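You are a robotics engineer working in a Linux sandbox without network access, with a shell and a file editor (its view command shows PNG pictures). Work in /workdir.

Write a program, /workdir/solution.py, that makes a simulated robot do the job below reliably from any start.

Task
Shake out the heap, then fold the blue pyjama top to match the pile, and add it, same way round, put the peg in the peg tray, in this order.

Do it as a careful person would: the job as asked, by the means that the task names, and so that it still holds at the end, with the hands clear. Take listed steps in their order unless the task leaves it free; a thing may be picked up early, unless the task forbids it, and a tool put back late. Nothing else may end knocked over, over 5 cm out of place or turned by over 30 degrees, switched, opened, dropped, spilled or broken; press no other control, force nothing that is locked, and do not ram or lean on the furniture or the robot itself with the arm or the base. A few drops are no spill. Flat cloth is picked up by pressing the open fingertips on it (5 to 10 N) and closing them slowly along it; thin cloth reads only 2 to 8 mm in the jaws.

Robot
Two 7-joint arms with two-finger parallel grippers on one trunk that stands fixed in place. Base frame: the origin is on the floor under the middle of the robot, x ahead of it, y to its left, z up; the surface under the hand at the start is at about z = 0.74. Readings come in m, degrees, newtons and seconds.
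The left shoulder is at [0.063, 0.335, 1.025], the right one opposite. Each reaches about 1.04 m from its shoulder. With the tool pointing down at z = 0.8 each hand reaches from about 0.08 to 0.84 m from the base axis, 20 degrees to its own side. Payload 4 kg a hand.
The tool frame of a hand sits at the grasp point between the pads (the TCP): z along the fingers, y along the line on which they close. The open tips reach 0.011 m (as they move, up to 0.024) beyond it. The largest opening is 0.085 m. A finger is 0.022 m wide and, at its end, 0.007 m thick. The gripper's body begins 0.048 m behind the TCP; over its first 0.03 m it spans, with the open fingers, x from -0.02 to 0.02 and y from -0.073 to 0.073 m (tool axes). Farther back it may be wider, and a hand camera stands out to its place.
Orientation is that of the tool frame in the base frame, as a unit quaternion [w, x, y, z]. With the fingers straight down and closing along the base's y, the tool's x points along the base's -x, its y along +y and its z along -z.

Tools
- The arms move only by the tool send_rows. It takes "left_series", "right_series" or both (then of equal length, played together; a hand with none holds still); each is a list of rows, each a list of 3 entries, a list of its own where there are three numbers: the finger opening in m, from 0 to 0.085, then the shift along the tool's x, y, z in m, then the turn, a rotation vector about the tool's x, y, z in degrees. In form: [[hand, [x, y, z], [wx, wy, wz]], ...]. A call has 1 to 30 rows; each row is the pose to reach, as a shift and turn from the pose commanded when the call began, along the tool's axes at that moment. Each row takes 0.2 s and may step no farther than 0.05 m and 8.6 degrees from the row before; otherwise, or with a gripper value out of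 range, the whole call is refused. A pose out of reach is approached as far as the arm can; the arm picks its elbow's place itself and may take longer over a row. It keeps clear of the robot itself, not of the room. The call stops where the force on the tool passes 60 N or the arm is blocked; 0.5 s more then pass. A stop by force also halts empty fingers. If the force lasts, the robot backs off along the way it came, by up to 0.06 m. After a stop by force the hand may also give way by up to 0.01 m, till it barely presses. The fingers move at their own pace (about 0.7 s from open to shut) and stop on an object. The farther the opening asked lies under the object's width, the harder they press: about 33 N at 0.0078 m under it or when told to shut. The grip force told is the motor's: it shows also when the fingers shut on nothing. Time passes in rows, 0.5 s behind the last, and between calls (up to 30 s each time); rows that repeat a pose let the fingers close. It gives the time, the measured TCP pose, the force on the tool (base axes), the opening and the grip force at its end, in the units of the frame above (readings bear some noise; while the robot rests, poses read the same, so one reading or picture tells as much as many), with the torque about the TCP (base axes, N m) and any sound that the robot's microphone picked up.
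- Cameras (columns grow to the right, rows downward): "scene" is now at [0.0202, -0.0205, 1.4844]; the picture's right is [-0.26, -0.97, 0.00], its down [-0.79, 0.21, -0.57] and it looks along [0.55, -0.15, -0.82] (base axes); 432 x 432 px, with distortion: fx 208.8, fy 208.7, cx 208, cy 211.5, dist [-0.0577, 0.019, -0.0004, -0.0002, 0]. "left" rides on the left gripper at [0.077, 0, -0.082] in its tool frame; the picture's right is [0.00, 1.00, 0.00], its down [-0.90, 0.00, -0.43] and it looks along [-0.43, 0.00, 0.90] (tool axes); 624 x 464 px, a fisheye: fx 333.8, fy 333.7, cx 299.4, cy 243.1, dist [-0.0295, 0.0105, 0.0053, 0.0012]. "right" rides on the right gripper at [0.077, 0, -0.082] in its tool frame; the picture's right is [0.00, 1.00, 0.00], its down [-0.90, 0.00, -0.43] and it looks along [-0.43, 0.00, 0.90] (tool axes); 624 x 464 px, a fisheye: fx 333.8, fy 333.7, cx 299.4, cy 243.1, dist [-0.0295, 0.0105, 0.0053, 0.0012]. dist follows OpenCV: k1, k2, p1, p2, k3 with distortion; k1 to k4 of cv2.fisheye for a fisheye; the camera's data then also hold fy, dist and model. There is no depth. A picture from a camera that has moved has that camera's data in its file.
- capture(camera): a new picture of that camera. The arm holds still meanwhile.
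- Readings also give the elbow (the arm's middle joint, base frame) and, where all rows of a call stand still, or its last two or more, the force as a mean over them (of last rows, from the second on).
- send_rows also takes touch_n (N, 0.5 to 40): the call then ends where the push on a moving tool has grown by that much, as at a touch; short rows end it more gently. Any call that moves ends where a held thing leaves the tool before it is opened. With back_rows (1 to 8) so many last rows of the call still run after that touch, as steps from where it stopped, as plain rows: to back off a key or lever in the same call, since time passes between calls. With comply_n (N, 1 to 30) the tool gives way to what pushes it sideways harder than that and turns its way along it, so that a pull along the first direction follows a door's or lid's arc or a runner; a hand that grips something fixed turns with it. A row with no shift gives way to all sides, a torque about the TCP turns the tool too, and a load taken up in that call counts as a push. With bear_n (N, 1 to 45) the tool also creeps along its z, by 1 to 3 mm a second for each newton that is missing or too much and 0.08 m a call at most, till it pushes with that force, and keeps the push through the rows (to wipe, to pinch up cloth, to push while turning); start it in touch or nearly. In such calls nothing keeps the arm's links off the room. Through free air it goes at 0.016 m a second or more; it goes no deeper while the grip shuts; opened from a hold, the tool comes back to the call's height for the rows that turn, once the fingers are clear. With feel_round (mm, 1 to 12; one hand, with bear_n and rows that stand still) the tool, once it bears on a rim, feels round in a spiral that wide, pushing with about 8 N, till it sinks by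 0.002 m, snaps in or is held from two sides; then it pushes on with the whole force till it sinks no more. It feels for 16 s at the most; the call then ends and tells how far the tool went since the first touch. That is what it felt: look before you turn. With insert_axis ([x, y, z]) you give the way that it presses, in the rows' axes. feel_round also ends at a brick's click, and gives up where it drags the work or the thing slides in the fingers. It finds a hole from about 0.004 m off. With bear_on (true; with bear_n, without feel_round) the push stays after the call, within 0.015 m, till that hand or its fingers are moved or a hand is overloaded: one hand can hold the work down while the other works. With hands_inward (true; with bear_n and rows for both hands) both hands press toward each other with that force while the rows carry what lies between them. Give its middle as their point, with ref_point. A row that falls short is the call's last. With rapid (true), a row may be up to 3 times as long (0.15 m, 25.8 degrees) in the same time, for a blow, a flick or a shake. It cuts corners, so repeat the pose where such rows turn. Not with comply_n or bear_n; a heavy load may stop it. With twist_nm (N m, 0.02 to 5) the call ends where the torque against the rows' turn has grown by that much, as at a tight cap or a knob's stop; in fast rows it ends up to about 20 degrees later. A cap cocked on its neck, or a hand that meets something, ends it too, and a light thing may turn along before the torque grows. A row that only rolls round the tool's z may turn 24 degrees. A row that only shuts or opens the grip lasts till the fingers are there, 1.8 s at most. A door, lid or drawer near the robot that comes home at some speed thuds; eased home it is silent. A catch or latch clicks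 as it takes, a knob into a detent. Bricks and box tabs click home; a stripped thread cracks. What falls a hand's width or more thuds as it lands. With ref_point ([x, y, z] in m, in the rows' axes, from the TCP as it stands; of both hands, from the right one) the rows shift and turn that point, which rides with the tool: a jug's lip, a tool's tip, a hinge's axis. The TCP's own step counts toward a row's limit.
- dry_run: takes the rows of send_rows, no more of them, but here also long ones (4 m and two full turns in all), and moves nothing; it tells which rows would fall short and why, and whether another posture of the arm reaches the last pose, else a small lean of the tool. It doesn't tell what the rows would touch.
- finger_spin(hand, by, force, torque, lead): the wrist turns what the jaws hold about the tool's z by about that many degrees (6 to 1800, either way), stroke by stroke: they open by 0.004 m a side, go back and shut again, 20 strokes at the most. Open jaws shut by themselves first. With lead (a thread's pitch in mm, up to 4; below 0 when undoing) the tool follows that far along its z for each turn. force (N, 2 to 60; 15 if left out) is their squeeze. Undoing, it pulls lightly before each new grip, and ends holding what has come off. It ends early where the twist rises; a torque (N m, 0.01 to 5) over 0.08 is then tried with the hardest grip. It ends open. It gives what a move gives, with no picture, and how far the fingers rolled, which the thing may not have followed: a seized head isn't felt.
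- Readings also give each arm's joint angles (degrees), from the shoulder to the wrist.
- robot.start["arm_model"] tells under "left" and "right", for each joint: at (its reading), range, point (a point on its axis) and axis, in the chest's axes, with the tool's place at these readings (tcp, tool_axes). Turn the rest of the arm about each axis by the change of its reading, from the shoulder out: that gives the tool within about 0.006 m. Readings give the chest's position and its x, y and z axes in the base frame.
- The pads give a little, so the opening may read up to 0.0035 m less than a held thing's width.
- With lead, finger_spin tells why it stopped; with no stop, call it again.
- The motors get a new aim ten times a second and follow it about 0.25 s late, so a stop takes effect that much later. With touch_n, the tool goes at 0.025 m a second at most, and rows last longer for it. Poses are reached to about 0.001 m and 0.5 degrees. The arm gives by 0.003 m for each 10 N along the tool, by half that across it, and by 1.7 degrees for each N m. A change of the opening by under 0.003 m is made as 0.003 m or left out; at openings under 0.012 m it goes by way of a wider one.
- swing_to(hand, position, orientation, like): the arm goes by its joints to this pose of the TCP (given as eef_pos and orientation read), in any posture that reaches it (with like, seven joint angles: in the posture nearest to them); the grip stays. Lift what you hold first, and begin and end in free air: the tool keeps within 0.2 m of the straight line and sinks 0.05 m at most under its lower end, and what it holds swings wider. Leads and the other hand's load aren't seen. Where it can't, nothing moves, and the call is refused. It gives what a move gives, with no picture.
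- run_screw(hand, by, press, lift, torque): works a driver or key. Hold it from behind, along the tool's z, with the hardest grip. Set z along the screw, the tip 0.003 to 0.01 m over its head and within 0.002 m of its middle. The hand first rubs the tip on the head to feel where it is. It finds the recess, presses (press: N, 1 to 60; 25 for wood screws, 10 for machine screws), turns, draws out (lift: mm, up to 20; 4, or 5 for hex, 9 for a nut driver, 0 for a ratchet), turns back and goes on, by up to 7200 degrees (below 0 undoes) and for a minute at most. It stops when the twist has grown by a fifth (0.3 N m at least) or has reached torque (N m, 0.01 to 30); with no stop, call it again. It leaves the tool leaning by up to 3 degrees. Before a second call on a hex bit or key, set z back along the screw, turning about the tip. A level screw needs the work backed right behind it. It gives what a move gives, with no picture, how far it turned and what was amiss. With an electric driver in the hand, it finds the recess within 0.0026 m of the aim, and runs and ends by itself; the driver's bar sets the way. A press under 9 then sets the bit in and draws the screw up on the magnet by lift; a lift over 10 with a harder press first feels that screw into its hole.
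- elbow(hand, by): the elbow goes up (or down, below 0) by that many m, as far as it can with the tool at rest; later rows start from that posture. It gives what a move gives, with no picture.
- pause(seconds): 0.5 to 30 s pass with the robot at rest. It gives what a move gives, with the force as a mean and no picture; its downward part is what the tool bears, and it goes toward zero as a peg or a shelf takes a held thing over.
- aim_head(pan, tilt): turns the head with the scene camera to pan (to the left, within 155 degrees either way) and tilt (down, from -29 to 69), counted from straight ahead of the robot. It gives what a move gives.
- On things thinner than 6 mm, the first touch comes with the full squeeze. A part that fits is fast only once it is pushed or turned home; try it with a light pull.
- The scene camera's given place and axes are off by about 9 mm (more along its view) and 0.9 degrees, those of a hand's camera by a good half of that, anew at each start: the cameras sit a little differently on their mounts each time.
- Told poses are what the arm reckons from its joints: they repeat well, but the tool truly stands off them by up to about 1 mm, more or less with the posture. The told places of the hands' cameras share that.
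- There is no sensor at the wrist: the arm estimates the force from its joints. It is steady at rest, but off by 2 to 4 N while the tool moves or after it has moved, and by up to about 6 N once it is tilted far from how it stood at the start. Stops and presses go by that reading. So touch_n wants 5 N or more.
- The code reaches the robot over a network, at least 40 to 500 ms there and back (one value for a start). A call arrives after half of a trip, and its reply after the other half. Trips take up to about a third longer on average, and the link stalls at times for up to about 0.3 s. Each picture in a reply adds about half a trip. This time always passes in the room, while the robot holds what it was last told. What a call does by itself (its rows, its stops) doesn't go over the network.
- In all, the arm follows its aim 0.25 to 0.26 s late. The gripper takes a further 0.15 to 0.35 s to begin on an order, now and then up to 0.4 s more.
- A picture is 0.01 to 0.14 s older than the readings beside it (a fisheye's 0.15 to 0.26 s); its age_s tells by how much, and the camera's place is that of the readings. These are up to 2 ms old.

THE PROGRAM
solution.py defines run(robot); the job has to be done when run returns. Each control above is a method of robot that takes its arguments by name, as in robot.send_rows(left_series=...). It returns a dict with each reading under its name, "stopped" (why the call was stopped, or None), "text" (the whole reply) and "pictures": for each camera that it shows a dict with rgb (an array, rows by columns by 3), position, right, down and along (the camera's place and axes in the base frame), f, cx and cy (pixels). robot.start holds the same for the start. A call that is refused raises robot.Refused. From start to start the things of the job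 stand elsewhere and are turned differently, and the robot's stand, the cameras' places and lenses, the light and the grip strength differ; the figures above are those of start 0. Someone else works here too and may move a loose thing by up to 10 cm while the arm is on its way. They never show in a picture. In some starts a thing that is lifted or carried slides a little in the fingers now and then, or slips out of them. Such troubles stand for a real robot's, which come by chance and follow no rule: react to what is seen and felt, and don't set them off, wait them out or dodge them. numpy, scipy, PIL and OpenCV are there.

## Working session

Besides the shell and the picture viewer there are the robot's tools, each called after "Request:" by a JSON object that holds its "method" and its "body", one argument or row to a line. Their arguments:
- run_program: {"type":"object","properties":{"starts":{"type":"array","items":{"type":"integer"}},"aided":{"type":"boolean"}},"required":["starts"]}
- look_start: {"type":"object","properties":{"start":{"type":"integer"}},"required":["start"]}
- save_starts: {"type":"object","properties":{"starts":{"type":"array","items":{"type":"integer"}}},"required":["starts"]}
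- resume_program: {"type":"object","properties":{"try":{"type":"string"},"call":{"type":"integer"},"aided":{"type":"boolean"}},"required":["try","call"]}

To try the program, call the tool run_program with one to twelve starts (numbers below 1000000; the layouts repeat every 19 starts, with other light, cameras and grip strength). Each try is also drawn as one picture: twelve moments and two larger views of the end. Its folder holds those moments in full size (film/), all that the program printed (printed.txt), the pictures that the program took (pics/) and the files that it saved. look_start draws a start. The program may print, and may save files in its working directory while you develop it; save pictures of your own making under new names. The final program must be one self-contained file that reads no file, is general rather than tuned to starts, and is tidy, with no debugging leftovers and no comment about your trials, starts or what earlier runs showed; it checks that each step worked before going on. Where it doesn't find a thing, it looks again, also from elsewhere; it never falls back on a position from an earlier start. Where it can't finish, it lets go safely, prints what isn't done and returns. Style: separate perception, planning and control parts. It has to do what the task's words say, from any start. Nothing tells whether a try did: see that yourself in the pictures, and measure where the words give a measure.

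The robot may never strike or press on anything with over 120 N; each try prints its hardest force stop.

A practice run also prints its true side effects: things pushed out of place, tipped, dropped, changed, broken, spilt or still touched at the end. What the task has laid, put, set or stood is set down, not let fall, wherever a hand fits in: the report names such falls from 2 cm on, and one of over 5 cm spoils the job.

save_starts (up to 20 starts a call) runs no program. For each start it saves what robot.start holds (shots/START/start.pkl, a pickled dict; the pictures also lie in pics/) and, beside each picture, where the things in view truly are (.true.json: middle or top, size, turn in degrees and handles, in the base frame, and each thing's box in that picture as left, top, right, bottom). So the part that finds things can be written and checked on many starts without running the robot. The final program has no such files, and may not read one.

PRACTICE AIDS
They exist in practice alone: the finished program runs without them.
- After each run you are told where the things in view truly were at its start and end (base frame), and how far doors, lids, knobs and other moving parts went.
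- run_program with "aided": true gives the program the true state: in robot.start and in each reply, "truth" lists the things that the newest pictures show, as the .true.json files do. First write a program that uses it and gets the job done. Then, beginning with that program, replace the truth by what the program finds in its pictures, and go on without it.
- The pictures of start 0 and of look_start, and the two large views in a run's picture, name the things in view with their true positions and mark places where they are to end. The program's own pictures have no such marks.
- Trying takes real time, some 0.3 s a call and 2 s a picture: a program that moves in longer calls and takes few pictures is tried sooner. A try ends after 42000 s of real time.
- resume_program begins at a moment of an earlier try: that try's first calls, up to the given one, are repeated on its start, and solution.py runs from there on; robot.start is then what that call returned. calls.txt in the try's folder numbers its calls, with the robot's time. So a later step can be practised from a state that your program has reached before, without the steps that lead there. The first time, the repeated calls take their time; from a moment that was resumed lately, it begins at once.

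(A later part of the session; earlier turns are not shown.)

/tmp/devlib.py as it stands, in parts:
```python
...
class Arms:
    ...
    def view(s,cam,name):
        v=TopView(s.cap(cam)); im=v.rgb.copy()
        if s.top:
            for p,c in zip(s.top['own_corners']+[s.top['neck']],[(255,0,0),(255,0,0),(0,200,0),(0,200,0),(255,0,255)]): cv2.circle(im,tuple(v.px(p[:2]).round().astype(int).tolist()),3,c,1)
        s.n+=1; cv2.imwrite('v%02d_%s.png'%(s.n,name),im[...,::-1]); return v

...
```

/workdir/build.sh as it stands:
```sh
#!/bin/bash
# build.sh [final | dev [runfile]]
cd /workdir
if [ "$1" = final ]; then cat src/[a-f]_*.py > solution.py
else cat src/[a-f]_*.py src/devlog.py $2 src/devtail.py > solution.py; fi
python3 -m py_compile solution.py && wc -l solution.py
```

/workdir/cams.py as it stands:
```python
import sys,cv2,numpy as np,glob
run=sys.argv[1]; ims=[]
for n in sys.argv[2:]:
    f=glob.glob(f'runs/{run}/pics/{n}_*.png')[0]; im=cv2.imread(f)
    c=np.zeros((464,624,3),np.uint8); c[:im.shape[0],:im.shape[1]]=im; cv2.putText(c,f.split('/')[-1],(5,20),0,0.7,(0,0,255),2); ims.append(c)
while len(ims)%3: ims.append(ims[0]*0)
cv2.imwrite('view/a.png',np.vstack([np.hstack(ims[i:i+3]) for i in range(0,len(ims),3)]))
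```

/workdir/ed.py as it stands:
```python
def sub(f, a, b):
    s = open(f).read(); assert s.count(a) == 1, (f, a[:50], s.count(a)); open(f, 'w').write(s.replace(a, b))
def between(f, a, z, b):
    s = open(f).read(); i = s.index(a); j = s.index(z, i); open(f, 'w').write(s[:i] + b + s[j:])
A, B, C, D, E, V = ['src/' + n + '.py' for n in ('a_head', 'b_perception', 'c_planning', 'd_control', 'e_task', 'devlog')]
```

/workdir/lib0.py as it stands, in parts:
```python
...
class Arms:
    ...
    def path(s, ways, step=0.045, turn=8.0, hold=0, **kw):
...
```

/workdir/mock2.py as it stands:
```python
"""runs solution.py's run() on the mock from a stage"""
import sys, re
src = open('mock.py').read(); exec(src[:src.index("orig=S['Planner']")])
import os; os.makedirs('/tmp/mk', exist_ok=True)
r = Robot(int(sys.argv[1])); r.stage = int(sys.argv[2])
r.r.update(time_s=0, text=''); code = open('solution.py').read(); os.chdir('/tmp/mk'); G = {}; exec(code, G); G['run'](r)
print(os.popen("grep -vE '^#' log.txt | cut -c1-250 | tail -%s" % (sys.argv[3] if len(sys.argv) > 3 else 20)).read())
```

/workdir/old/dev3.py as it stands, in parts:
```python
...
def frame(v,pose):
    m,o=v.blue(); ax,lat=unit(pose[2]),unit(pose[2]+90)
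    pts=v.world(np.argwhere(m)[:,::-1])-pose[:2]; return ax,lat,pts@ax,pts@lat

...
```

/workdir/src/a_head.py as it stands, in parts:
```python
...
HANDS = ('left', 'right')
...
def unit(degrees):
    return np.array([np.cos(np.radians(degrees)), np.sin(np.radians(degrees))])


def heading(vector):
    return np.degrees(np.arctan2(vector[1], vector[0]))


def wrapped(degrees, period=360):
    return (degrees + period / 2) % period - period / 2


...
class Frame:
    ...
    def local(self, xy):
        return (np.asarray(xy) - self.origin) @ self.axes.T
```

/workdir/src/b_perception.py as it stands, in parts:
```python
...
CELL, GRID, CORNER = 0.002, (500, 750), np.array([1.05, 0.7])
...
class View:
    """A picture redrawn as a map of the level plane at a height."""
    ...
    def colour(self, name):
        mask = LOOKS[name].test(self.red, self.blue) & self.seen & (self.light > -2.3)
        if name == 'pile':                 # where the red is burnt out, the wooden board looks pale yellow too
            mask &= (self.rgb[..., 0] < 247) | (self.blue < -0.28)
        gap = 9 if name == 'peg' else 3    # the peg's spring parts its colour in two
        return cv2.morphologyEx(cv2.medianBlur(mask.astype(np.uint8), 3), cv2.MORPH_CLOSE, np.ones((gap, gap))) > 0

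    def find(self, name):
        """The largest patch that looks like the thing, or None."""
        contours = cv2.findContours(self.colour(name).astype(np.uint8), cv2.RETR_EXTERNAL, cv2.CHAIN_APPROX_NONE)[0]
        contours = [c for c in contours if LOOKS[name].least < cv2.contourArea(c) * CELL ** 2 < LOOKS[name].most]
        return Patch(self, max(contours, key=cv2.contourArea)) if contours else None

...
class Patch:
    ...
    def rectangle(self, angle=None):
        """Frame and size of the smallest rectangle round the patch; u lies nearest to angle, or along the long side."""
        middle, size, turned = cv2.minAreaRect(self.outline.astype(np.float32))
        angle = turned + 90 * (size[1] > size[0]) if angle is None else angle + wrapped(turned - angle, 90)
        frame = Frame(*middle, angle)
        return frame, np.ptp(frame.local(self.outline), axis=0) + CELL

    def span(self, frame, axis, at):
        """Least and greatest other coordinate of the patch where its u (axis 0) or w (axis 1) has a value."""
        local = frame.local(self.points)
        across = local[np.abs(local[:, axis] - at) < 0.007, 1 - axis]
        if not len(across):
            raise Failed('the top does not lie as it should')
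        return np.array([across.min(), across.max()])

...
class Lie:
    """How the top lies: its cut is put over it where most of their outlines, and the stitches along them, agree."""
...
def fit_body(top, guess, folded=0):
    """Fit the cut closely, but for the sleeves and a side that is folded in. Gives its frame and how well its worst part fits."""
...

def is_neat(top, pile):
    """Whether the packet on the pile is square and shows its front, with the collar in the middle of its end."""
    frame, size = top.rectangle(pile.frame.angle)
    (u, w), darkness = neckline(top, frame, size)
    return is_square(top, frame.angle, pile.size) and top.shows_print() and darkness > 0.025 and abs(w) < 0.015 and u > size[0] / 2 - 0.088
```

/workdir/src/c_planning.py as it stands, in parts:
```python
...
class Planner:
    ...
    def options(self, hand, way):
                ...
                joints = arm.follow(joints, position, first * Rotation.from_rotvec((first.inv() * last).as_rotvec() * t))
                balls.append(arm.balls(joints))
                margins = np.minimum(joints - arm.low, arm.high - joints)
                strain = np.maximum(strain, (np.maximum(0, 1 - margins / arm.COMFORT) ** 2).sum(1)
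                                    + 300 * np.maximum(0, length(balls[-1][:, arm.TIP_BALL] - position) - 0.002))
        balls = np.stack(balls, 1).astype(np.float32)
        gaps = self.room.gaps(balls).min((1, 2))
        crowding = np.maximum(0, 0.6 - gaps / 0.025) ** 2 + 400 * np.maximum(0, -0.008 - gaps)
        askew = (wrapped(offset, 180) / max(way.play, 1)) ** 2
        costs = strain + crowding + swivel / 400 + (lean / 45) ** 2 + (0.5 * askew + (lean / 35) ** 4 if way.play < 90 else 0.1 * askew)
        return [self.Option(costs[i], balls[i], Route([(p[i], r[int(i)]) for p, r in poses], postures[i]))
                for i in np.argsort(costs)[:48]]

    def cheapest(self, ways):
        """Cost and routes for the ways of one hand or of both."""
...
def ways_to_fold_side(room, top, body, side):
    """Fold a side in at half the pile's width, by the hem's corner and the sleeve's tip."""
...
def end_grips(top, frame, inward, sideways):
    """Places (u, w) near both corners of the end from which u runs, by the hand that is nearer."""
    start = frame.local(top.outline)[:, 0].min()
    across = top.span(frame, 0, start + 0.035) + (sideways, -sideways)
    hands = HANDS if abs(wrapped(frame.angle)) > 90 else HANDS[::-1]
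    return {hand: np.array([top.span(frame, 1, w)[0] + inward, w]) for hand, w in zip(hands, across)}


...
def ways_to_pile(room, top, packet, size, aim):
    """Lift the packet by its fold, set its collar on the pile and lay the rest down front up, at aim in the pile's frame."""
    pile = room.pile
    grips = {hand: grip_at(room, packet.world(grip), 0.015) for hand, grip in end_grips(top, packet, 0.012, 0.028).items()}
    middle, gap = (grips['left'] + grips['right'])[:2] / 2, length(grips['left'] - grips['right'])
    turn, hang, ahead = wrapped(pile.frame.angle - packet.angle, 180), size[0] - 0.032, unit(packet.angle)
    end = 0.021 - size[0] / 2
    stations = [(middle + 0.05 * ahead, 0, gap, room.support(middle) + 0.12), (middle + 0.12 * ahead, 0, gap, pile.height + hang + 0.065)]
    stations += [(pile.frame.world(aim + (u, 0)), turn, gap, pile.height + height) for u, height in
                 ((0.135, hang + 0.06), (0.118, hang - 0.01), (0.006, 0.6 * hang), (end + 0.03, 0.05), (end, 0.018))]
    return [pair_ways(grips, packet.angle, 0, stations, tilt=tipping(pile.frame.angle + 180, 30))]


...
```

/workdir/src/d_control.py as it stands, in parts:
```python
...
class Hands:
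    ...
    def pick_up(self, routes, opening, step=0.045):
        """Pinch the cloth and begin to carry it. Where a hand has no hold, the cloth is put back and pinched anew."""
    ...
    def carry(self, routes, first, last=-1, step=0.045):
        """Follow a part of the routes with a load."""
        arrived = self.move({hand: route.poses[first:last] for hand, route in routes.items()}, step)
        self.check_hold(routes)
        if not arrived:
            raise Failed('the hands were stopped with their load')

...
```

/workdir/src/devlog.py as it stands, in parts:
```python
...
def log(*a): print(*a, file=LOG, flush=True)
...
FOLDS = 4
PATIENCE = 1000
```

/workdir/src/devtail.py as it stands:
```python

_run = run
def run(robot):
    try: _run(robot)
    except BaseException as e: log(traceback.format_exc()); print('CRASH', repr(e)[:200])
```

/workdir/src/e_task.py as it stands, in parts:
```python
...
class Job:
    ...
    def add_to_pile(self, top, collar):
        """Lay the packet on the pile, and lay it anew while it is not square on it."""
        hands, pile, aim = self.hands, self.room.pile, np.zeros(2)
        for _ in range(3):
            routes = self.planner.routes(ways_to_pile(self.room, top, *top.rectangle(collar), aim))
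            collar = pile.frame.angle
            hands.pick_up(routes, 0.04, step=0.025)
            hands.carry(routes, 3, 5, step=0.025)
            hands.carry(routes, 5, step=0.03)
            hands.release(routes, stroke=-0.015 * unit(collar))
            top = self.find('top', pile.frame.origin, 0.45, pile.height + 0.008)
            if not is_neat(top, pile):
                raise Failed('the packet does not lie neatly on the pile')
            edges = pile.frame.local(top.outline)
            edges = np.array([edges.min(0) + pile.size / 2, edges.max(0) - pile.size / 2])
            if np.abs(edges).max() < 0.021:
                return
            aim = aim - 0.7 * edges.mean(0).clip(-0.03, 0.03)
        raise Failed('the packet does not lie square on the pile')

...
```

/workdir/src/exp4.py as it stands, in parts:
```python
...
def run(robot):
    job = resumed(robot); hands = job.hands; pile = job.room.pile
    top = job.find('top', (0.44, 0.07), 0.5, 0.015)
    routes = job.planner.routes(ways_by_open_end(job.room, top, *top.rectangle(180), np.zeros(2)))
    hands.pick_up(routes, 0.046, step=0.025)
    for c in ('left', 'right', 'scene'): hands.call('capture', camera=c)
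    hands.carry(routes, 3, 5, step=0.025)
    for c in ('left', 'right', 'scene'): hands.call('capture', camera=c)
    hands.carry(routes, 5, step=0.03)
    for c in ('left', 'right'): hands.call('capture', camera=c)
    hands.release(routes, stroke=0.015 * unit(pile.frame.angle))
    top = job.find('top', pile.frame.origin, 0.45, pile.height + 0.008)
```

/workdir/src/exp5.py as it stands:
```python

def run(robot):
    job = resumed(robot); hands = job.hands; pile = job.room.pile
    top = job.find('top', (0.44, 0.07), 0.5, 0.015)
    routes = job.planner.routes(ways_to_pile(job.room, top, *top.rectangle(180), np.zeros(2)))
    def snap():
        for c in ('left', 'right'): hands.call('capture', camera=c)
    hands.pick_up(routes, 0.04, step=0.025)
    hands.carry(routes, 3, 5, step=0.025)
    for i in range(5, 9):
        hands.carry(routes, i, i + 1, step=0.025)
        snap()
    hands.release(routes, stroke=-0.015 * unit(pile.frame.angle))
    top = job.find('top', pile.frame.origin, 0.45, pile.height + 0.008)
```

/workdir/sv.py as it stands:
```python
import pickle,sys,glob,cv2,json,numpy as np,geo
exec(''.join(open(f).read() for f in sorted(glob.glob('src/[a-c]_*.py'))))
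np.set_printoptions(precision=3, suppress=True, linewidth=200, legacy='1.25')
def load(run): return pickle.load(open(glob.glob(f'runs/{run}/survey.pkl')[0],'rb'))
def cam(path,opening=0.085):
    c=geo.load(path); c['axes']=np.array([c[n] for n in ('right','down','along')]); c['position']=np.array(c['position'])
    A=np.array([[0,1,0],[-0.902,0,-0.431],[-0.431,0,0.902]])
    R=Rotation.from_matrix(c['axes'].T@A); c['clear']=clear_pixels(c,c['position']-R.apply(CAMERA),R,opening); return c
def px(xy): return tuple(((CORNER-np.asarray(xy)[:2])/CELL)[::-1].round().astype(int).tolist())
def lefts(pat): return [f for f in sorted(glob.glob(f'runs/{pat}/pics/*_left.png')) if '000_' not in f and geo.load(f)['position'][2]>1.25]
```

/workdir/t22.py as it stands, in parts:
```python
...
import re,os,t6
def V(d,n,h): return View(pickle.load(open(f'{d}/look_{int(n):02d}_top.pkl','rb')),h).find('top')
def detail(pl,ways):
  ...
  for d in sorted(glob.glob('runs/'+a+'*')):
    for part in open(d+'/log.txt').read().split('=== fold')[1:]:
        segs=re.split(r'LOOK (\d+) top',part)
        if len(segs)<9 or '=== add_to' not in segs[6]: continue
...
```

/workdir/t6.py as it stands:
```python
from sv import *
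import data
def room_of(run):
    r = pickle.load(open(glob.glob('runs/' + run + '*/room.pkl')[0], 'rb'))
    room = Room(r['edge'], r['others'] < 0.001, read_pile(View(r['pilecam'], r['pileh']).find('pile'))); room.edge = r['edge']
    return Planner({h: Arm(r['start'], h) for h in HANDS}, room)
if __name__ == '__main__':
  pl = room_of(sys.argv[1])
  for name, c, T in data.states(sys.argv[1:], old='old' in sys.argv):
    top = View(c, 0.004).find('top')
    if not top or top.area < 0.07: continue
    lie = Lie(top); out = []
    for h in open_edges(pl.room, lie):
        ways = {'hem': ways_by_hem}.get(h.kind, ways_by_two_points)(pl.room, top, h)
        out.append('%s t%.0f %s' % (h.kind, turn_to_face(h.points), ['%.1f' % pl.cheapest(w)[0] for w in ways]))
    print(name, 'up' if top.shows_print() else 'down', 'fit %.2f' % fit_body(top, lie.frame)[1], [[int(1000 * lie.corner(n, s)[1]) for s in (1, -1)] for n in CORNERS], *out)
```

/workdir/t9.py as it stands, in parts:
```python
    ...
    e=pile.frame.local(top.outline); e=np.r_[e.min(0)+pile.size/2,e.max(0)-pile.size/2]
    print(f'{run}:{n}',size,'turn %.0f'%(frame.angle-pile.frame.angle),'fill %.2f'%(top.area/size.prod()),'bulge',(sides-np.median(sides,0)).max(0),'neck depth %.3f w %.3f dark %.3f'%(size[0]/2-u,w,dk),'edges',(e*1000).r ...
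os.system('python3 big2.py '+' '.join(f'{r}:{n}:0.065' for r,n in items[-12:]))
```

```bash
cd /workdir; cut -c1-230 runs/031_start63/log.txt | grep -v "swing_to\|cap right\|cap scene" | tail -19; N=$(ls runs/031_start63/pics/*.png | xargs -n1 basename | cut -d_ -f1 | tail -9 | tr '\n' ' '); python3 cams.py 031_start63 $N
```

```text
   route right [[0.52, -0.005, 0.755], [0.471, 0.003, 0.86], [0.401, 0.013, 1.034], [0.57, -0.376, 1.029], [0.554, -0.372, 0.959], [0.445, -0.346, 0.896], [0.385, -0.331, 0.837], [0.355, -0.324, 0.806]] tilts [0, 0, 0, 0, 0, 7, 14
#3 rows1 1s t=495.3 | L p[0.472,0.15,1.15] f[0.1,-0.6,1.0] w0.0406 q[2,3,-20,89,-2,66,70] | R p[0.436,-0.46,1.146] f[-0.6,0.6,-0.4] w0.0406 q[-44,9,-16,80,-12,87,119]
#6 rows6 6s t=520.5 | L p[0.538,0.114,0.781] f[0.2,2.0,0.2] w0.0406 q[14,46,-5,92,-13,40,-89] | R p[0.519,-0.006,0.779] f[0.7,-0.7,0.0] w0.0406 q[36,50,2,80,-2,50,-132]
#7 rows6 bear_n 74s t=525.6 | L p[0.539,0.111,0.774] f[1.0,1.7,5.6] w0.0039 q[14,47,-5,92,-13,40,-89] | R p[0.521,-0.005,0.772] f[-0.2,-1.8,6.5] w0.0062 q[36,51,2,80,-2,48,-132]
#8 rows5 34s t=527.5 | L p[0.488,0.121,0.883] f[-1.4,-0.3,0.6] w0.0035 q[16,31,-4,98,-13,50,-92] | R p[0.471,0.002,0.882] f[-0.2,-0.6,0.8] w0.0062 q[41,38,3,83,-2,59,-136]
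#9 rows25 94s t=534.1 | L p[0.59,-0.251,1.05] f[-1.1,0.7,-2.5] w0.0035 q[40,44,-7,52,-10,49,-113] | R p[0.571,-0.376,1.052] f[0.3,1.2,1.6] w0.0062 q[2,28,13,68,-6,84,-94]
#10 rows3 25s t=535.8 | L p[0.574,-0.25,0.981] f[-0.1,-0.5,-1.8] w0.0035 q[45,50,-2,49,-6,54,-118] | R p[0.551,-0.371,0.981] f[0.8,-0.6,0.5] w0.0059 q[5,23,13,90,-4,60,-95]
#11 cap left {"top_z": 0.979, "own_corners": [[0.587, -0.253, 0.773], [0.543, -0.349, 0.791], [0.549, -0.38, 0.834], [0.577, -0.279, 0.841]], "lies_open": 0.1, "neck": [0.584, -0.322, 0.753]}
#13 rows6 48s t=539.2 | L p[0.467,-0.227,0.919] f[0.3,0.7,-2.6] w0.0035 q[56,45,4,66,-2,50,-127] | R p[0.438,-0.344,0.918] f[0.2,-0.3,2.2] w0.0059 q[12,10,14,124,1,31,-104]
#14 cap left {"top_z": 0.912, "own_corners": [[0.587, -0.253, 0.772], [0.545, -0.348, 0.791], [0.525, -0.375, 0.814], [0.548, -0.272, 0.811]], "lies_open": 0.19, "neck": [0.585, -0.323, 0.752]}
#16 rows4 51s t=542.9 | L p[0.404,-0.213,0.856] f[0.4,2.0,-0.9] w0.0035 q[68,41,11,90,2,25,-137] | R p[0.38,-0.33,0.86] f[1.9,1.3,1.7] w0.0059 q[19,14,15,135,6,22,-113]
#17 cap left {"top_z": 0.853, "own_corners": [[0.57, -0.247, 0.789], [0.526, -0.349, 0.794], [0.49, -0.368, 0.815], [0.514, -0.265, 0.81]], "lies_open": 0.25, "neck": [0.581, -0.326, 0.777]}
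#19 rows2 31s t=545.5 | L p[0.371,-0.205,0.828] f[1.2,0.1,-0.9] w0.0035 q[82,43,23,101,5,10,-146] | R p[0.355,-0.321,0.83] f[2.2,-1.5,3.4] w0.0059 q[22,21,15,134,6,25,-115]
#20 cap left {"top_z": 0.828, "own_corners": [[0.549, -0.243, 0.793], [0.507, -0.343, 0.802], [0.467, -0.363, 0.814], [0.489, -0.259, 0.812]], "lies_open": 0.26, "neck": [0.558, -0.323, 0.791]}
#22 rows1 28s t=548.4 | L p[0.371,-0.205,0.827] f[0.6,0.4,-1.0] w0.0324 q[82,43,23,101,4,10,-146] | R p[0.354,-0.322,0.829] f[0.9,-0.1,1.3] w0.0320 q[22,21,15,134,6,25,-115]
#23 rows2 11s t=549.7 | L p[0.356,-0.201,0.827] f[-0.2,-1.4,-0.6] w0.0324 q[85,43,25,103,4,10,-147] | R p[0.34,-0.318,0.828] f[0.8,-0.4,0.9] w0.0320 q[24,20,16,136,7,24,-117]
#24 rows5 11s t=551.8 | L p[0.371,-0.205,0.998] f[1.1,0.0,-1.3] w0.0324 q[82,28,23,90,7,36,-142] | R p[0.346,-0.321,0.996] f[-0.9,-0.8,-0.3] w0.0320 q[30,-15,11,134,25,44,-138]
#27 rows1 1s t=581.7 | L p[0.437,0.46,1.146] f[-0.8,-2.0,-1.3] w0.0324 q[-41,9,-13,81,-12,87,119] | R p[0.485,-0.368,1.1] f[0.5,-0.5,0.9] w0.0850 q[-27,4,-11,97,-17,64,114]
LOOK 2 top mid [ 0.456 -0.292] area 0.0402 whole True rect [0.233 0.206] 163.5 print True
```

View /workdir/view/a.png

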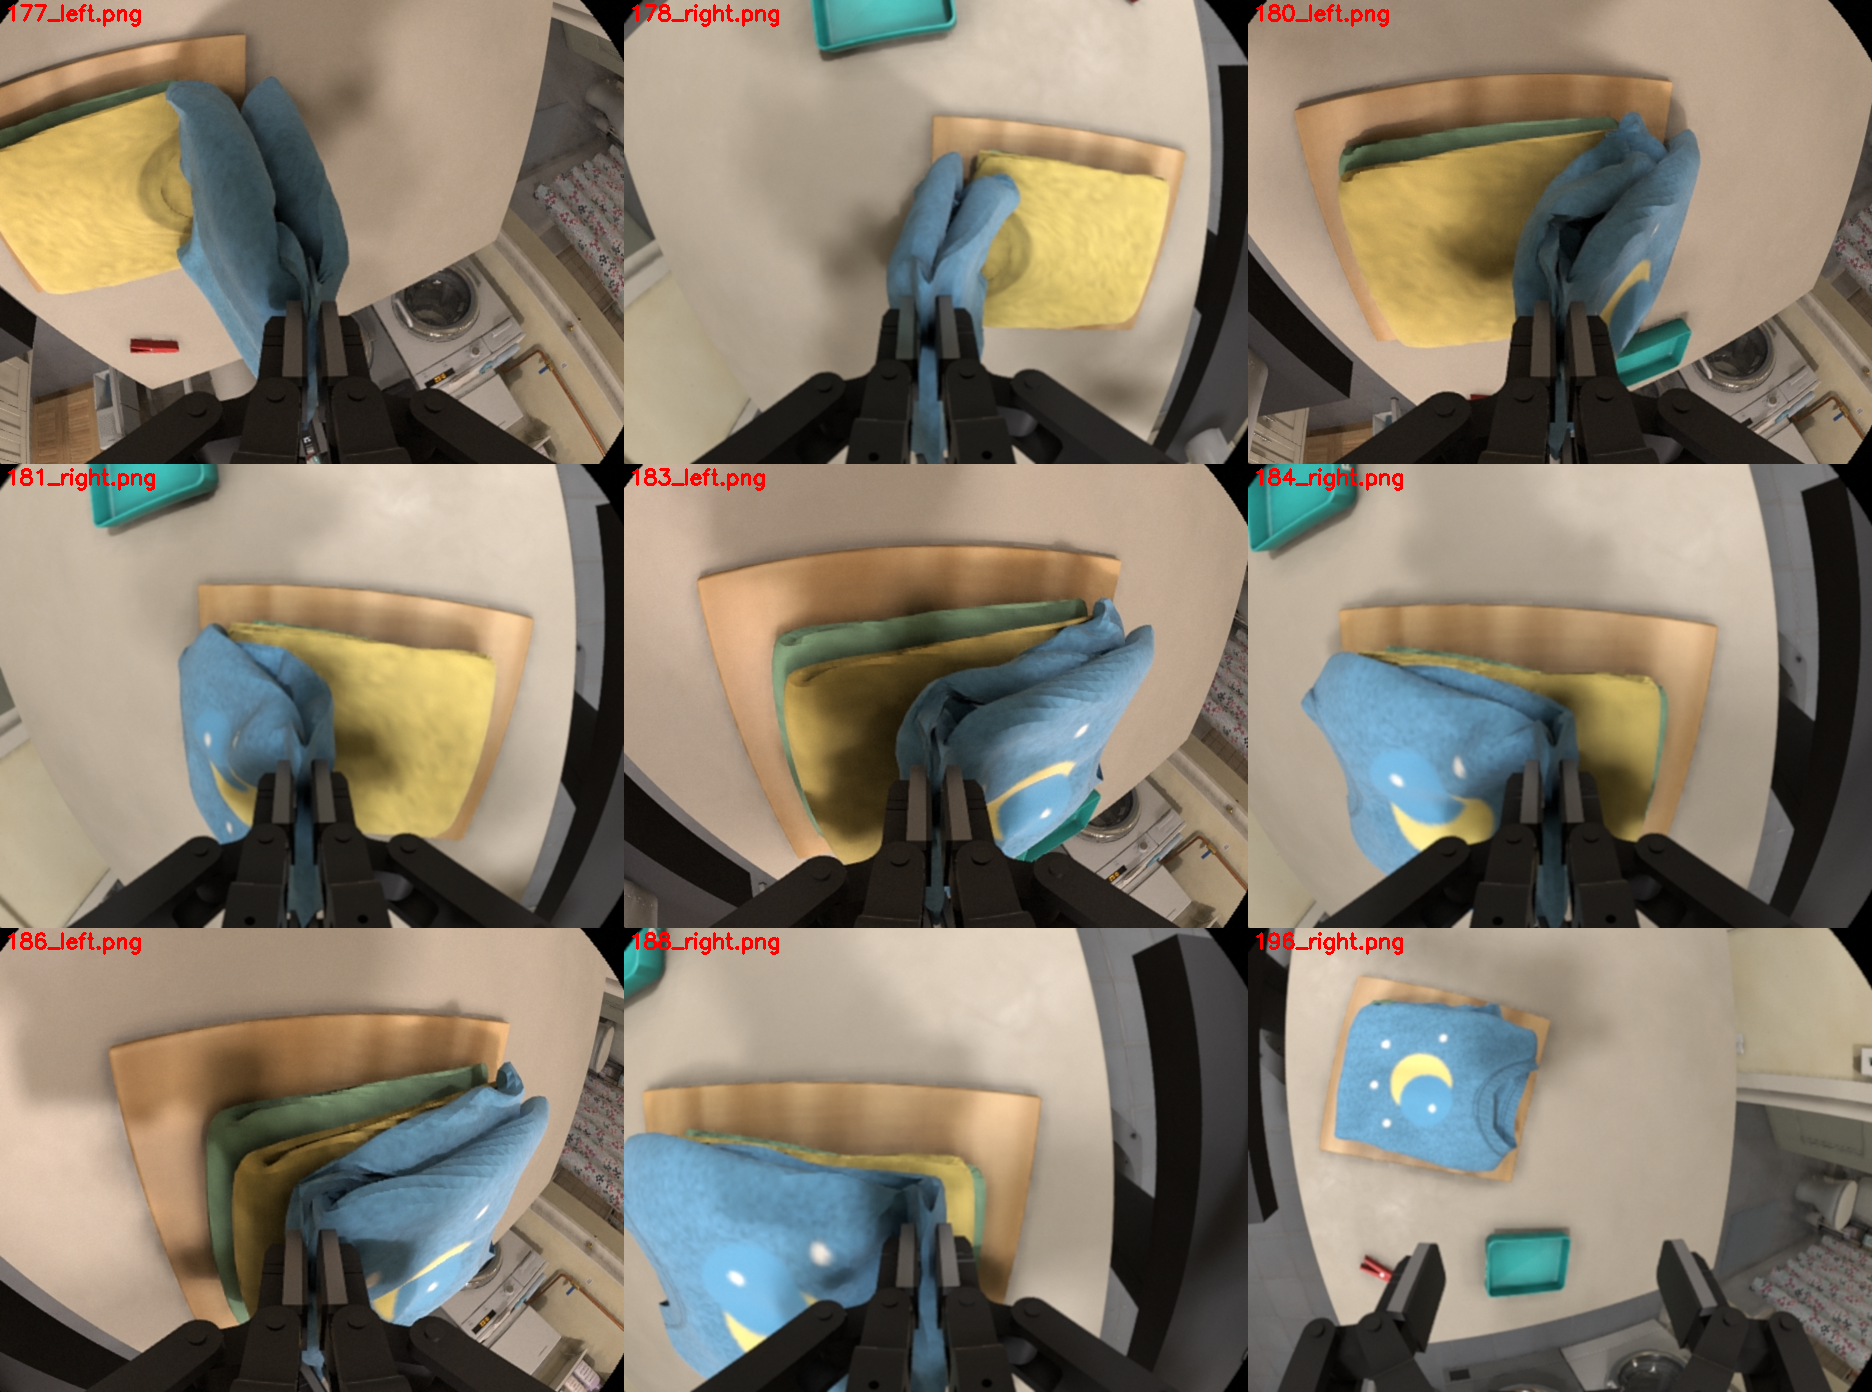

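```bash
cd /workdir && for t in 12 0; do sed -i -E "s/\(0.007, 0.03\), 0, [0-9]+\)/(0.007, 0.03), 0, $t)/" src/c_planning.py; echo tilt $t; python3 t22.py 027 028; done
```

```text
tilt 12
27 44:33 [0.523 0.102] 2.10 | l leg 0 q [23 56 5 45 8 75 -114] strain 0.00 err 0.000 | r leg 4 q [34 36 -14 127 9 -7 -140] strain 1.32 err 0.000 | gap 0.036 leg 0 balls 11 11
28 55:12 [0.554 0.181] 2.16 | l leg 0 q [1 57 -3 44 -11 71 -85] strain 0.00 err 0.000 | r leg 0 q [18 81 -12 23 -24 64 -103] strain 0.32 err 0.001 | gap 0.053 leg 4 balls 11 11
[-175. -126. -175.   18. -175.   -5. -175.] [175. 126. 175. 149. 175. 117. 175.]
tilt 0
28 55:12 [0.554 0.181] 2.16 | l leg 0 q [1 57 -3 44 -11 71 -85] strain 0.00 err 0.000 | r leg 0 q [18 81 -12 23 -24 64 -103] strain 0.32 err 0.001 | gap 0.056 leg 4 balls 11 11
[-175. -126. -175.   18. -175.   -5. -175.] [175. 126. 175. 149. 175. 117. 175.]
```

```bash
cd /workdir && sed -i -E "s/\(0.007, 0.03\), 0, [0-9]+\)/(0.007, 0.03), 0, 12)/" src/c_planning.py && python3 - <<'E'
from ed import *
sub(A,"TUCK = ","FOLD_PINCH = 0.052, 0.018                  # the same, to take all the layers at the packet's fold\nTUCK = ")
sub(C,"end_grips(top, packet, 0.012, 0.028)","end_grips(top, packet, FOLD_PINCH[1], 0.022)")
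sub(C,"size[0] - 0.032, unit","size[0] - 0.042, unit")
sub(C,"end = 0.021 - size[0] / 2","end = 0.03 - size[0] / 2")
sub(C,"((0.135, hang + 0.06), (0.118, hang - 0.01), (0.006, 0.6 * hang)","((0.128, hang + 0.065), (0.105, hang - 0.005), (0.01, 0.62 * hang)")
sub(E,"hands.pick_up(routes, 0.04, step=0.025)","hands.pick_up(routes, FOLD_PINCH[0], step=0.025)")
sub(E,"stroke=-0.015 * unit(collar)","stroke=-0.022 * unit(collar)")
sub('src/exp5.py',"routes, 0.04,","routes, FOLD_PINCH[0],")
sub('src/exp5.py',"-0.015","-0.022")
sub('src/exp5.py',"""    for i in range(5, 9):
        hands.carry(routes, i, i + 1, step=0.025)
        snap()
""","""    snap()
    hands.carry(routes, 5, step=0.03)
    snap()
""")
E
./build.sh dev "src/exproom.py src/exp5.py"
```

```text
1379 solution.py
```

Request:
{"method": "resume_program", "body": {
  "try": "028_start63",
  "call": 130,
  "aided": true
}}

```text
start 63: the program ran to its end; ended at 574 s after 21 calls; force stops 0; side effects: none; picture: runs/032_start63/film.png
truly, at the start (base frame, m): blue pyjama top middle [0.503, 0.019, 0.772], its own corners (two of the hem, then the upper outer ends) [[0.424, 0.014, 0.741], [0.496, 0.023, 0.741], [0.552, -0.079, 0.741], [0.448, 0.096, 0.741]], the middle of its top edge [0.587, -0.004, 0.745], 20% lying open; peg middle [0.35, -0.56, 0.748], turned 142.0 degrees; peg tray top [0.572, -0.573, 0.744], turned -97.0 degrees; folded yellow pyjama top middle [0.455, -0.291, 0.779], turned -104.0 degrees; folded green pyjama top middle [0.453, -0.288, 0.758], turned -107.0 degrees; linen board middle [0.453, -0.287, 0.744], turned -105.0 degrees; peg tray middle [0.572, -0.573, 0.755], turned -97.0 degrees
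truly, at the end (base frame, m): blue pyjama top middle [0.439, -0.28, 0.805], its own corners (two of the hem, then the upper outer ends) [[0.526, -0.255, 0.792], [0.512, -0.318, 0.792], [0.465, -0.342, 0.817], [0.47, -0.254, 0.808]], the middle of its top edge [0.553, -0.295, 0.791], 26% lying open; peg middle [0.35, -0.56, 0.748], turned 142.0 degrees; peg tray top [0.572, -0.573, 0.744], turned -97.0 degrees; folded yellow pyjama top middle [0.455, -0.29, 0.779], turned -104.0 degrees; folded green pyjama top middle [0.453, -0.288, 0.758], turned -107.0 degrees; linen board middle [0.453, -0.287, 0.744], turned -105.0 degrees; peg tray middle [0.572, -0.573, 0.755], turned -97.0 degrees
```

```bash
cd /workdir; cut -c1-230 runs/032_start63/log.txt | grep -v "swing_to\|cap scene" | tail -15; N=$(ls runs/032_start63/pics/*.png | xargs -n1 basename | cut -d_ -f1 | tail -5 | tr '\n' ' '); python3 cams.py 032_start63 $N
```

```text
#6 rows6 5s t=520.5 | L p[0.533,0.12,0.782] f[-0.7,1.8,0.2] w0.0523 q[14,46,-4,94,-14,41,-87] | R p[0.512,-0.009,0.779] f[0.5,-1.1,-0.1] w0.0523 q[37,50,3,82,-3,48,-132]
#7 rows6 bear_n 59s t=525.0 | L p[0.533,0.116,0.772] f[-0.5,1.3,5.7] w0.0086 q[14,46,-4,94,-15,39,-87] | R p[0.514,-0.009,0.772] f[0.2,-0.7,6.7] w0.0074 q[36,50,3,82,-3,48,-132]
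#8 rows6 30s t=527.1 | L p[0.483,0.127,0.884] f[0.8,-0.4,-1.6] w0.0082 q[15,31,-3,99,-14,49,-90] | R p[0.462,-0.002,0.882] f[0.1,-1.5,-0.1] w0.0074 q[41,37,4,85,-3,58,-136]
#9 rows25 78s t=533.0 | L p[0.584,-0.246,1.047] f[-1.4,-1.0,-1.9] w0.0082 q[40,46,-6,48,-11,54,-113] | R p[0.56,-0.38,1.046] f[-0.3,1.0,0.5] w0.0074 q[3,27,14,72,-6,82,-93]
#10 cap left {"top_z": 1.056, "own_corners": [[0.57, -0.274, 0.868], [0.548, -0.329, 0.853], [0.56, -0.371, 0.921], [0.582, -0.289, 0.942]], "lies_open": 0.09, "neck": [0.582, -0.304, 0.835]}
#11 cap right {"top_z": 1.056, "own_corners": [[0.569, -0.274, 0.868], [0.545, -0.328, 0.854], [0.561, -0.371, 0.922], [0.582, -0.289, 0.942]], "lies_open": 0.09, "neck": [0.582, -0.304, 0.835]}
#12 rows12 60s t=537.7 | L p[0.381,-0.202,0.827] f[0.2,-0.7,1.4] w0.0082 q[80,43,22,101,4,10,-144] | R p[0.36,-0.328,0.83] f[2.4,0.0,1.0] w0.0074 q[20,21,16,133,4,25,-111]
#13 cap left {"top_z": 0.83, "own_corners": [[0.525, -0.254, 0.794], [0.511, -0.317, 0.794], [0.462, -0.341, 0.815], [0.469, -0.254, 0.808]], "lies_open": 0.23, "neck": [0.55, -0.293, 0.791]}
#14 cap right {"top_z": 0.83, "own_corners": [[0.525, -0.254, 0.794], [0.511, -0.317, 0.794], [0.462, -0.341, 0.815], [0.469, -0.254, 0.808]], "lies_open": 0.23, "neck": [0.55, -0.293, 0.791]}
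#15 rows1 30s t=540.7 | L p[0.381,-0.202,0.826] f[-0.4,1.0,-1.1] w0.0320 q[81,43,22,101,4,10,-144] | R p[0.359,-0.328,0.828] f[1.6,-1.0,-0.6] w0.0324 q[20,21,16,133,4,25,-111]
#16 rows2 14s t=542.0 | L p[0.36,-0.197,0.827] f[1.5,-0.6,-0.2] w0.0320 q[84,42,24,104,3,9,-145] | R p[0.339,-0.323,0.829] f[1.9,0.2,-0.1] w0.0324 q[23,20,17,136,4,23,-113]
#17 rows5 12s t=543.9 | L p[0.381,-0.201,0.996] f[-0.4,-1.1,0.2] w0.0320 q[81,28,23,90,6,35,-140] | R p[0.352,-0.329,0.997] f[-1.8,0.2,-0.3] w0.0324 q[31,-15,14,134,25,43,-136]
#20 rows1 1s t=573.5 | L p[0.437,0.46,1.146] f[-1.0,1.8,-0.7] w0.0320 q[-41,9,-13,80,-12,88,119] | R p[0.484,-0.368,1.1] f[0.0,-0.4,-1.3] w0.0850 q[-29,4,-13,97,-17,64,114]
#21 cap right {"top_z": 0.829, "own_corners": [[0.526, -0.255, 0.792], [0.512, -0.318, 0.792], [0.465, -0.342, 0.817], [0.47, -0.254, 0.808]], "lies_open": 0.26, "neck": [0.553, -0.295, 0.791]}
LOOK 2 top mid [ 0.447 -0.28 ] area 0.0370 whole True rect [0.227 0.183] 169.0 print True
```

View /workdir/view/a.png

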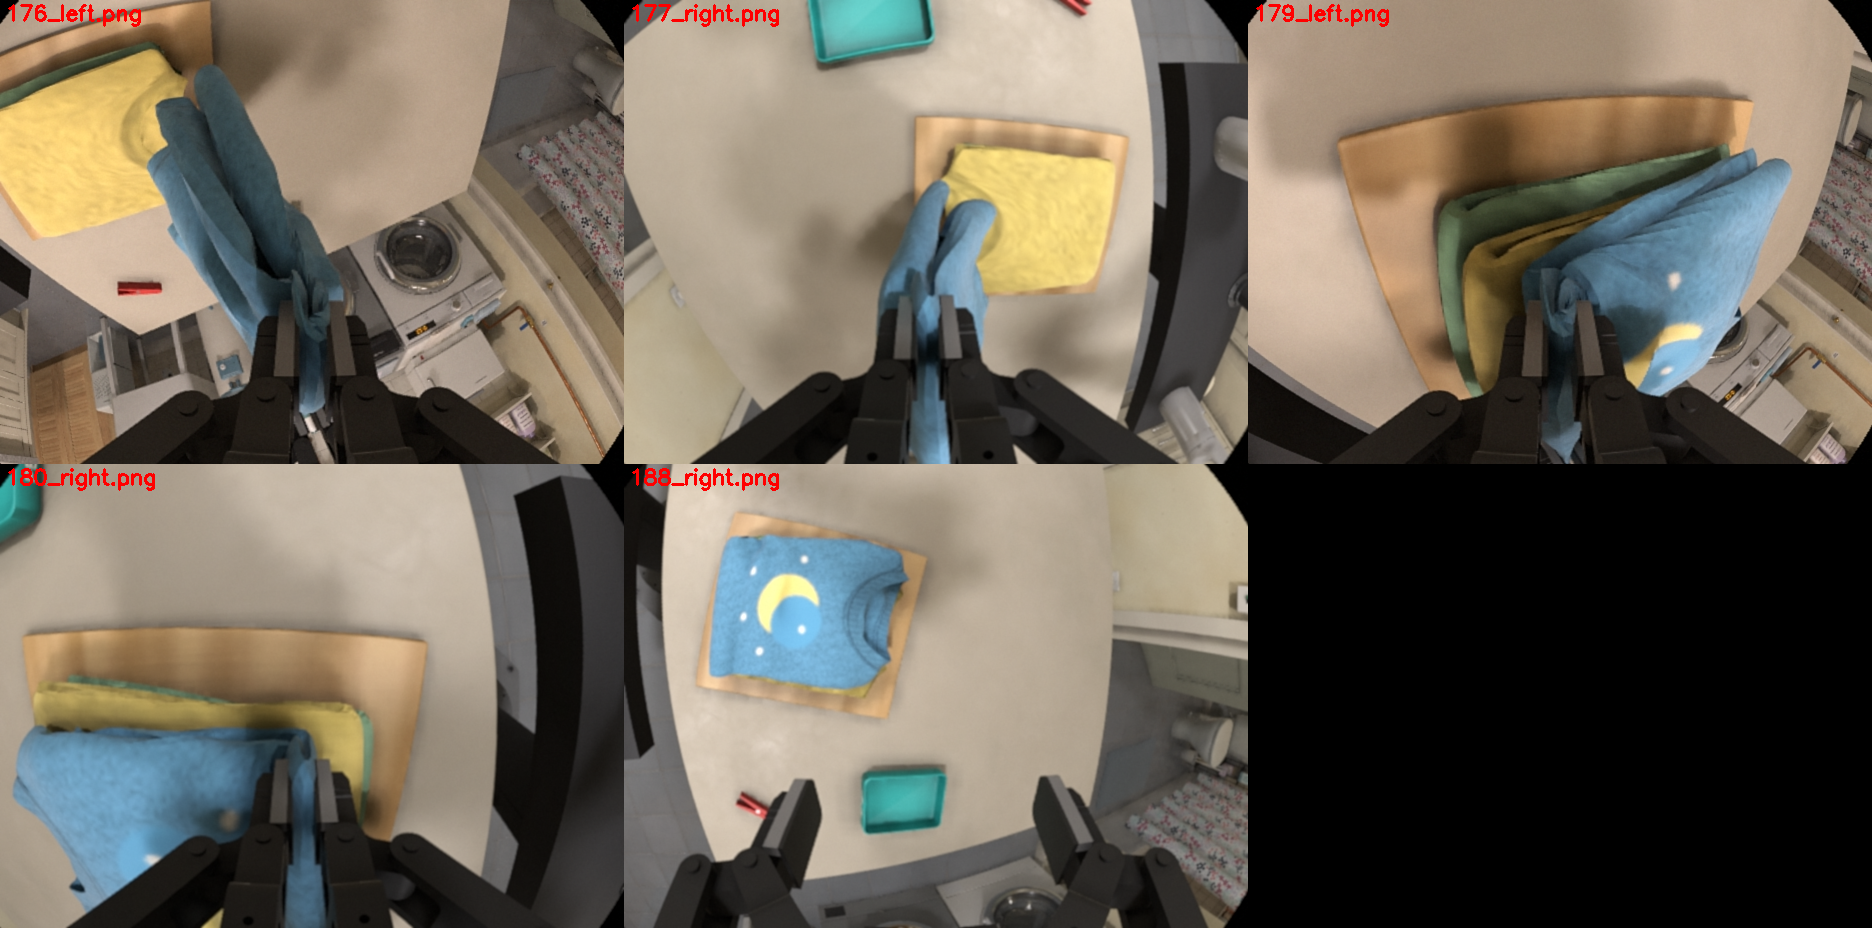

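```bash
cd /workdir && python3 - <<'E'
from ed import *
sub(C,"end = 0.03 - size[0] / 2","end = 0.035 - size[0] / 2")
E
cat > t23.py <<'E'
"""side folds: yaw offsets and resulting half-widths"""
from sv import *
import re,os,t6
from big import truth_of
def V(d,n,h=0.004): return View(pickle.load(open(f'{d}/look_{int(n):02d}_top.pkl','rb')),h).find('top')
for a in sys.argv[1:]:
  for d in sorted(glob.glob('runs/'+a+'*')):
    for part in open(d+'/log.txt').read().split('=== fold')[1:]:
        segs=re.split(r'LOOK (\d+) top',part)
        if len(segs)<7: continue
        n=int(segs[1]); pl=t6.room_of(os.path.basename(d)); top=V(d,n-1); body=fit_body(top,Lie(top).frame)[0]; out=[]
        for k,side in enumerate((1,-1)):
            W=ways_to_fold_side(pl.room,top,body,side); plans=[pl.cheapest(w) for w in W]; i=int(plans[1][0]<plans[0][0]); c,r=plans[i]
            c0=min(pl.cheapest({h:w._replace(play=0) for h,w in ws.items()})[0] for ws in W)
            c1=min(pl.cheapest({h:w._replace(play=30) for h,w in ws.items()})[0] for ws in W)
            hs=HANDS[::1-2*i]; yaw=[side*round(wrapped(heading(r[h].poses[1][1].apply([0,1,0]))-W[i][h].closing,180)) for h in hs]
            g=body.local(W[i][hs[1]].points[0][:2])*(1,side)
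            top=V(d,n+k)
            if side==1: body=fit_body(top,body,1)[0]
            hw=[int(1000*(side*top.span(body,0,u)).max()) for u in (0.03,0.2,0.32,0.40)]
            out.append('%.1f/%.1f/%.1f yaw %3d %3d grip %3d %3d half %s'%(c,c1,c0,*yaw,*(g*1000),' '.join('%3d'%x for x in hw)))
        print(os.path.basename(d)[1:].replace('_start',' ')+':%2d'%n,'  ||  '.join(out))
E
python3 t23.py 028 027
```

```text
28 52:10 0.1/0.1/0.1 yaw   0   0 grip 350 165 half  82  86  80  82  ||  0.5/0.9/1.1 yaw   0  30 grip 337 188 half  87  81  81  77
28 54: 9 0.2/0.2/0.2 yaw   0   0 grip 329 201 half  72  84  88  88  ||  0.6/0.6/0.6 yaw   0   0 grip 345 172 half  89  85  86  85
28 54:20 0.3/0.3/0.3 yaw   0   0 grip 345 176 half  76  83  82  83  ||  0.9/1.1/1.4 yaw   0  60 grip 322 191 half  85  80  79  80
28 55:10 0.3/0.3/0.3 yaw   0   0 grip 303 214 half  72  81  82  75  ||  2.3/2.6/14.0 yaw  30 -30 grip 296 206 half  91  95  93  87
28 56:12 0.2/0.2/0.2 yaw   0   0 grip 310 176 half  75  85  92  85  ||  0.3/0.7/0.7 yaw   0  30 grip 312 229 half  98 100  93  89
28 56:28 0.1/0.1/0.1 yaw   0   0 grip 330 163 half  68  81  81  77  ||  0.7/0.9/0.9 yaw   0  60 grip 330 179 half  85  88  88  90
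28 58: 9 0.4/0.4/0.4 yaw   0   0 grip 350 186 half  86  90  92  92  ||  0.7/0.8/0.8 yaw   0  60 grip 319 196 half  85  82  76  67
28 59:11 0.2/0.2/0.2 yaw   0   0 grip 313 170 half  78  83  82  87  ||  0.8/1.2/1.2 yaw   0  30 grip 316 246 half  81  91 100  94
28 61: 9 0.1/0.1/0.1 yaw   0   0 grip 290 183 half  81  84  84  84  ||  1.2/1.3/1.5 yaw   0  30 grip 323 238 half  86  89  91  89
28 62:10 0.1/0.1/0.1 yaw   0   0 grip 323 234 half  84  87  90  90  ||  3.3/5.6/18.7 yaw   0 -60 grip 324 233 half  80  80  74  75
28 63: 9 0.1/0.1/0.1 yaw   0   0 grip 348 172 half  75  82  81  82  ||  1.0/1.0/2.0 yaw -30   0 grip 331 187 half  89  91  91  89
28 66:10 0.2/0.2/0.2 yaw   0   0 grip 328 174 half  72  80  81  82  ||  1.3/1.3/3.1 yaw   0  30 grip 346 175 half  88  84  80  77
28 66:19 0.1/0.1/0.1 yaw   0   0 grip 348 161 half  81  85  86  87  ||  1.1/1.1/2.1 yaw   0  30 grip 330 179 half  82  81  78  76
28 68:13 0.0/0.0/0.0 yaw   0   0 grip 340 154 half  84  92  87  83  ||  1.4/2.3/2.8 yaw   0  60 grip 326 176 half  85  74  65  65
28 69:11 0.2/0.2/0.2 yaw   0   0 grip 333 153 half  79  88  94  86  ||  1.1/1.1/1.1 yaw   0   0 grip 290 176 half  86  85  87  89
28 69:20 0.2/0.2/0.2 yaw   0   0 grip 316 203 half  89  98  97  93  ||  1.1/1.5/4.6 yaw -30 -30 grip 306 198 half  62  82  86  78
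27 38:11 0.1/0.1/0.1 yaw   0   0 grip 289 176 half  75  83  90  80  ||  0.9/1.0/1.6 yaw   0  60 grip 311 187 half  92  92  90  79
27 41:10 0.1/0.1/0.1 yaw   0   0 grip 325 221 half  74  86  86  85  ||  1.4/1.4/3.7 yaw -30 -30 grip 312 198 half  67  83  89  84
27 44:14 0.1/0.1/0.1 yaw   0   0 grip 319 238 half  85  93  88  91  ||  1.0/1.0/2.3 yaw -30   0 grip 349 165 half 158 157 171 159
27 44:18 0.3/0.3/0.3 yaw   0 -30 grip 298 228 half  87  90  93  92  ||  1.2/1.2/2.7 yaw -30  30 grip 312 218 half  72  94  97  98
27 44:31 0.1/0.1/0.1 yaw   0   0 grip 350 185 half  82  91  92  94  ||  1.2/1.2/2.3 yaw -30   0 grip 290 188 half  66  84  93  98
27 45:11 0.1/0.1/0.1 yaw   0   0 grip 308 210 half  75  92 102 104  ||  1.2/1.6/4.7 yaw -30 -30 grip 325 228 half  79  88  91  75
27 46:10 0.1/0.1/0.1 yaw   0   0 grip 343 163 half  79  89  95  92  ||  1.3/1.3/1.3 yaw   0  60 grip 320 190 half  65  84  95  97
27 48:11 0.1/0.1/0.1 yaw   0   0 grip 290 206 half  80  85  88  87  ||  1.3/1.8/2.3 yaw   0  60 grip 289 198 half  86  81  85  85
27 50:11 0.1/0.1/0.1 yaw   0   0 grip 290 224 half  73  81  80  71  ||  2.4/2.4/10.2 yaw -30   0 grip 311 180 half  76  95 106 103
27 51:12 0.1/0.1/0.1 yaw   0   0 grip 322 181 half  85  81  80  79  ||  1.0/1.4/1.7 yaw   0  60 grip 316 189 half  83  74  69  72
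```

```bash
cd /workdir && python3 - <<'E'
from ed import *
sub(C,"""        askew = (wrapped(offset, 180) / max(way.play, 1)) ** 2
        costs = strain + crowding + swivel / 400 + (lean / 45) ** 2 + (0.5 * askew + (lean / 35) ** 4 if way.play < 90 else 0.1 * askew)
""","""        askew = (wrapped(offset, 180) / 48) ** 2
        costs = strain + crowding + swivel / 400 + (lean / 45) ** 2 + (askew + (lean / 35) ** 4 if way.play < 90 else 0.03 * askew)
""")
s=open('t9.py').read()
s=s.replace("is_neat(top,pile))","is_neat(top,pile),'yellow',[int((top.view.colour('pile')&(top.distance>t)&(pile.patch.distance<0.1)).sum()) for t in (0.015,0.025,0.03)])")
open('t9.py','w').write(s)
E
python3 t9.py 025 027 028 | cut -d' ' -f1,20-
```

```text
025_start24:19 0.058 edges [-3 -3 -2 14] False yellow [32, 0, 0]
025_start30:18  3 -31   3   0] False yellow [0, 0, 0]
025_start34:16  2  1  3] True yellow [0, 0, 0]
025_start42:18  4 -24   1  17] False yellow [0, 0, 0]
027_start38:15 [ 5 -3  1 -4] True yellow [0, 0, 0]
027_start41:14 [-3 -1 -2  0] True yellow [0, 0, 0]
027_start44:22 [ -3 -14  -2  12] False yellow [0, 0, 0]
027_start44:35  -3 -16   5] True yellow [20, 0, 0]
027_start45:15 10 -15  17  -2] True yellow [0, 0, 0]
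027_start46:14 [10 -7 10  0] True yellow [0, 0, 0]
027_start48:15 -3 11 11] False yellow [0, 0, 0]
027_start50:15 11 -20  17   0] True yellow [0, 0, 0]
027_start50:16 -5 -13   1  30] False yellow [0, 0, 0]
027_start51:16 [15  8  7 -7] True yellow [0, 0, 0]
028_start52:14 11  0  2] True yellow [0, 0, 0]
028_start54:13 -24  12  -1] False yellow [69, 5, 0]
028_start54:24  7  1  1] True yellow [0, 0, 0]
028_start55:14  3  7  5] True yellow [0, 0, 0]
028_start56:16 -27   2  10] False yellow [0, 0, 0]
028_start56:32 1 11  2 12] True yellow [0, 0, 0]
028_start58:13 1  7  2 -3] True yellow [0, 0, 0]
028_start59:15  -6 -15  13] True yellow [0, 0, 0]
028_start61:13 -9 13 -2] True yellow [0, 0, 0]
028_start62:14 [ 2 17  8 12] True yellow [25, 0, 0]
028_start63:13 1 5 9] False yellow [0, 0, 0]
028_start66:14  20   3 -13] False yellow [90, 0, 0]
028_start66:23  10   0 -11] False yellow [37, 0, 0]
028_start68:17 -2   2  -1 -15] True yellow [67, 6, 0]
028_start69:15 [-5 -4  8  3] False yellow [0, 0, 0]
028_start69:24 -2 -11  -2  12] False yellow [3, 0, 0]
```

```bash
cd /workdir && python3 - <<'E'
from ed import *
between(B,"def is_neat(","    frame, size = top.rectangle(pile.frame.angle)",'''def is_neat(top, pile):
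    """Whether the packet covers the pile, is square and shows its front, with the collar in the middle of its end."""
    bare = top.view.colour('pile') & (top.distance > 0.025) & (pile.patch.distance < 0.1)
    if bare.sum() * CELL ** 2 > 0.0002:
        return False
''')
sub(V,"PATIENCE = 1000","PATIENCE = 0")
E
./build.sh dev && python3 mock2.py 8 0 90 2>&1 | tail -5; rm -rf runs/02[0-7]*/pics; df -h . | tail -1
```

```text
1353 solution.py
   plan ['right'] cost 0.06
LOOK 16 tray mid [ 0.658 -0.487] area 0.0127 whole True rect [0.129 0.1  ] 16.1 print 
LOOK 17 peg mid [ 0.658 -0.487] area 0.0013 whole True rect [0.075 0.018] 15.9 print 
=== let_go (after call 170, t=0)

/dev/vda        252G  2.9G   79G   4% /
```

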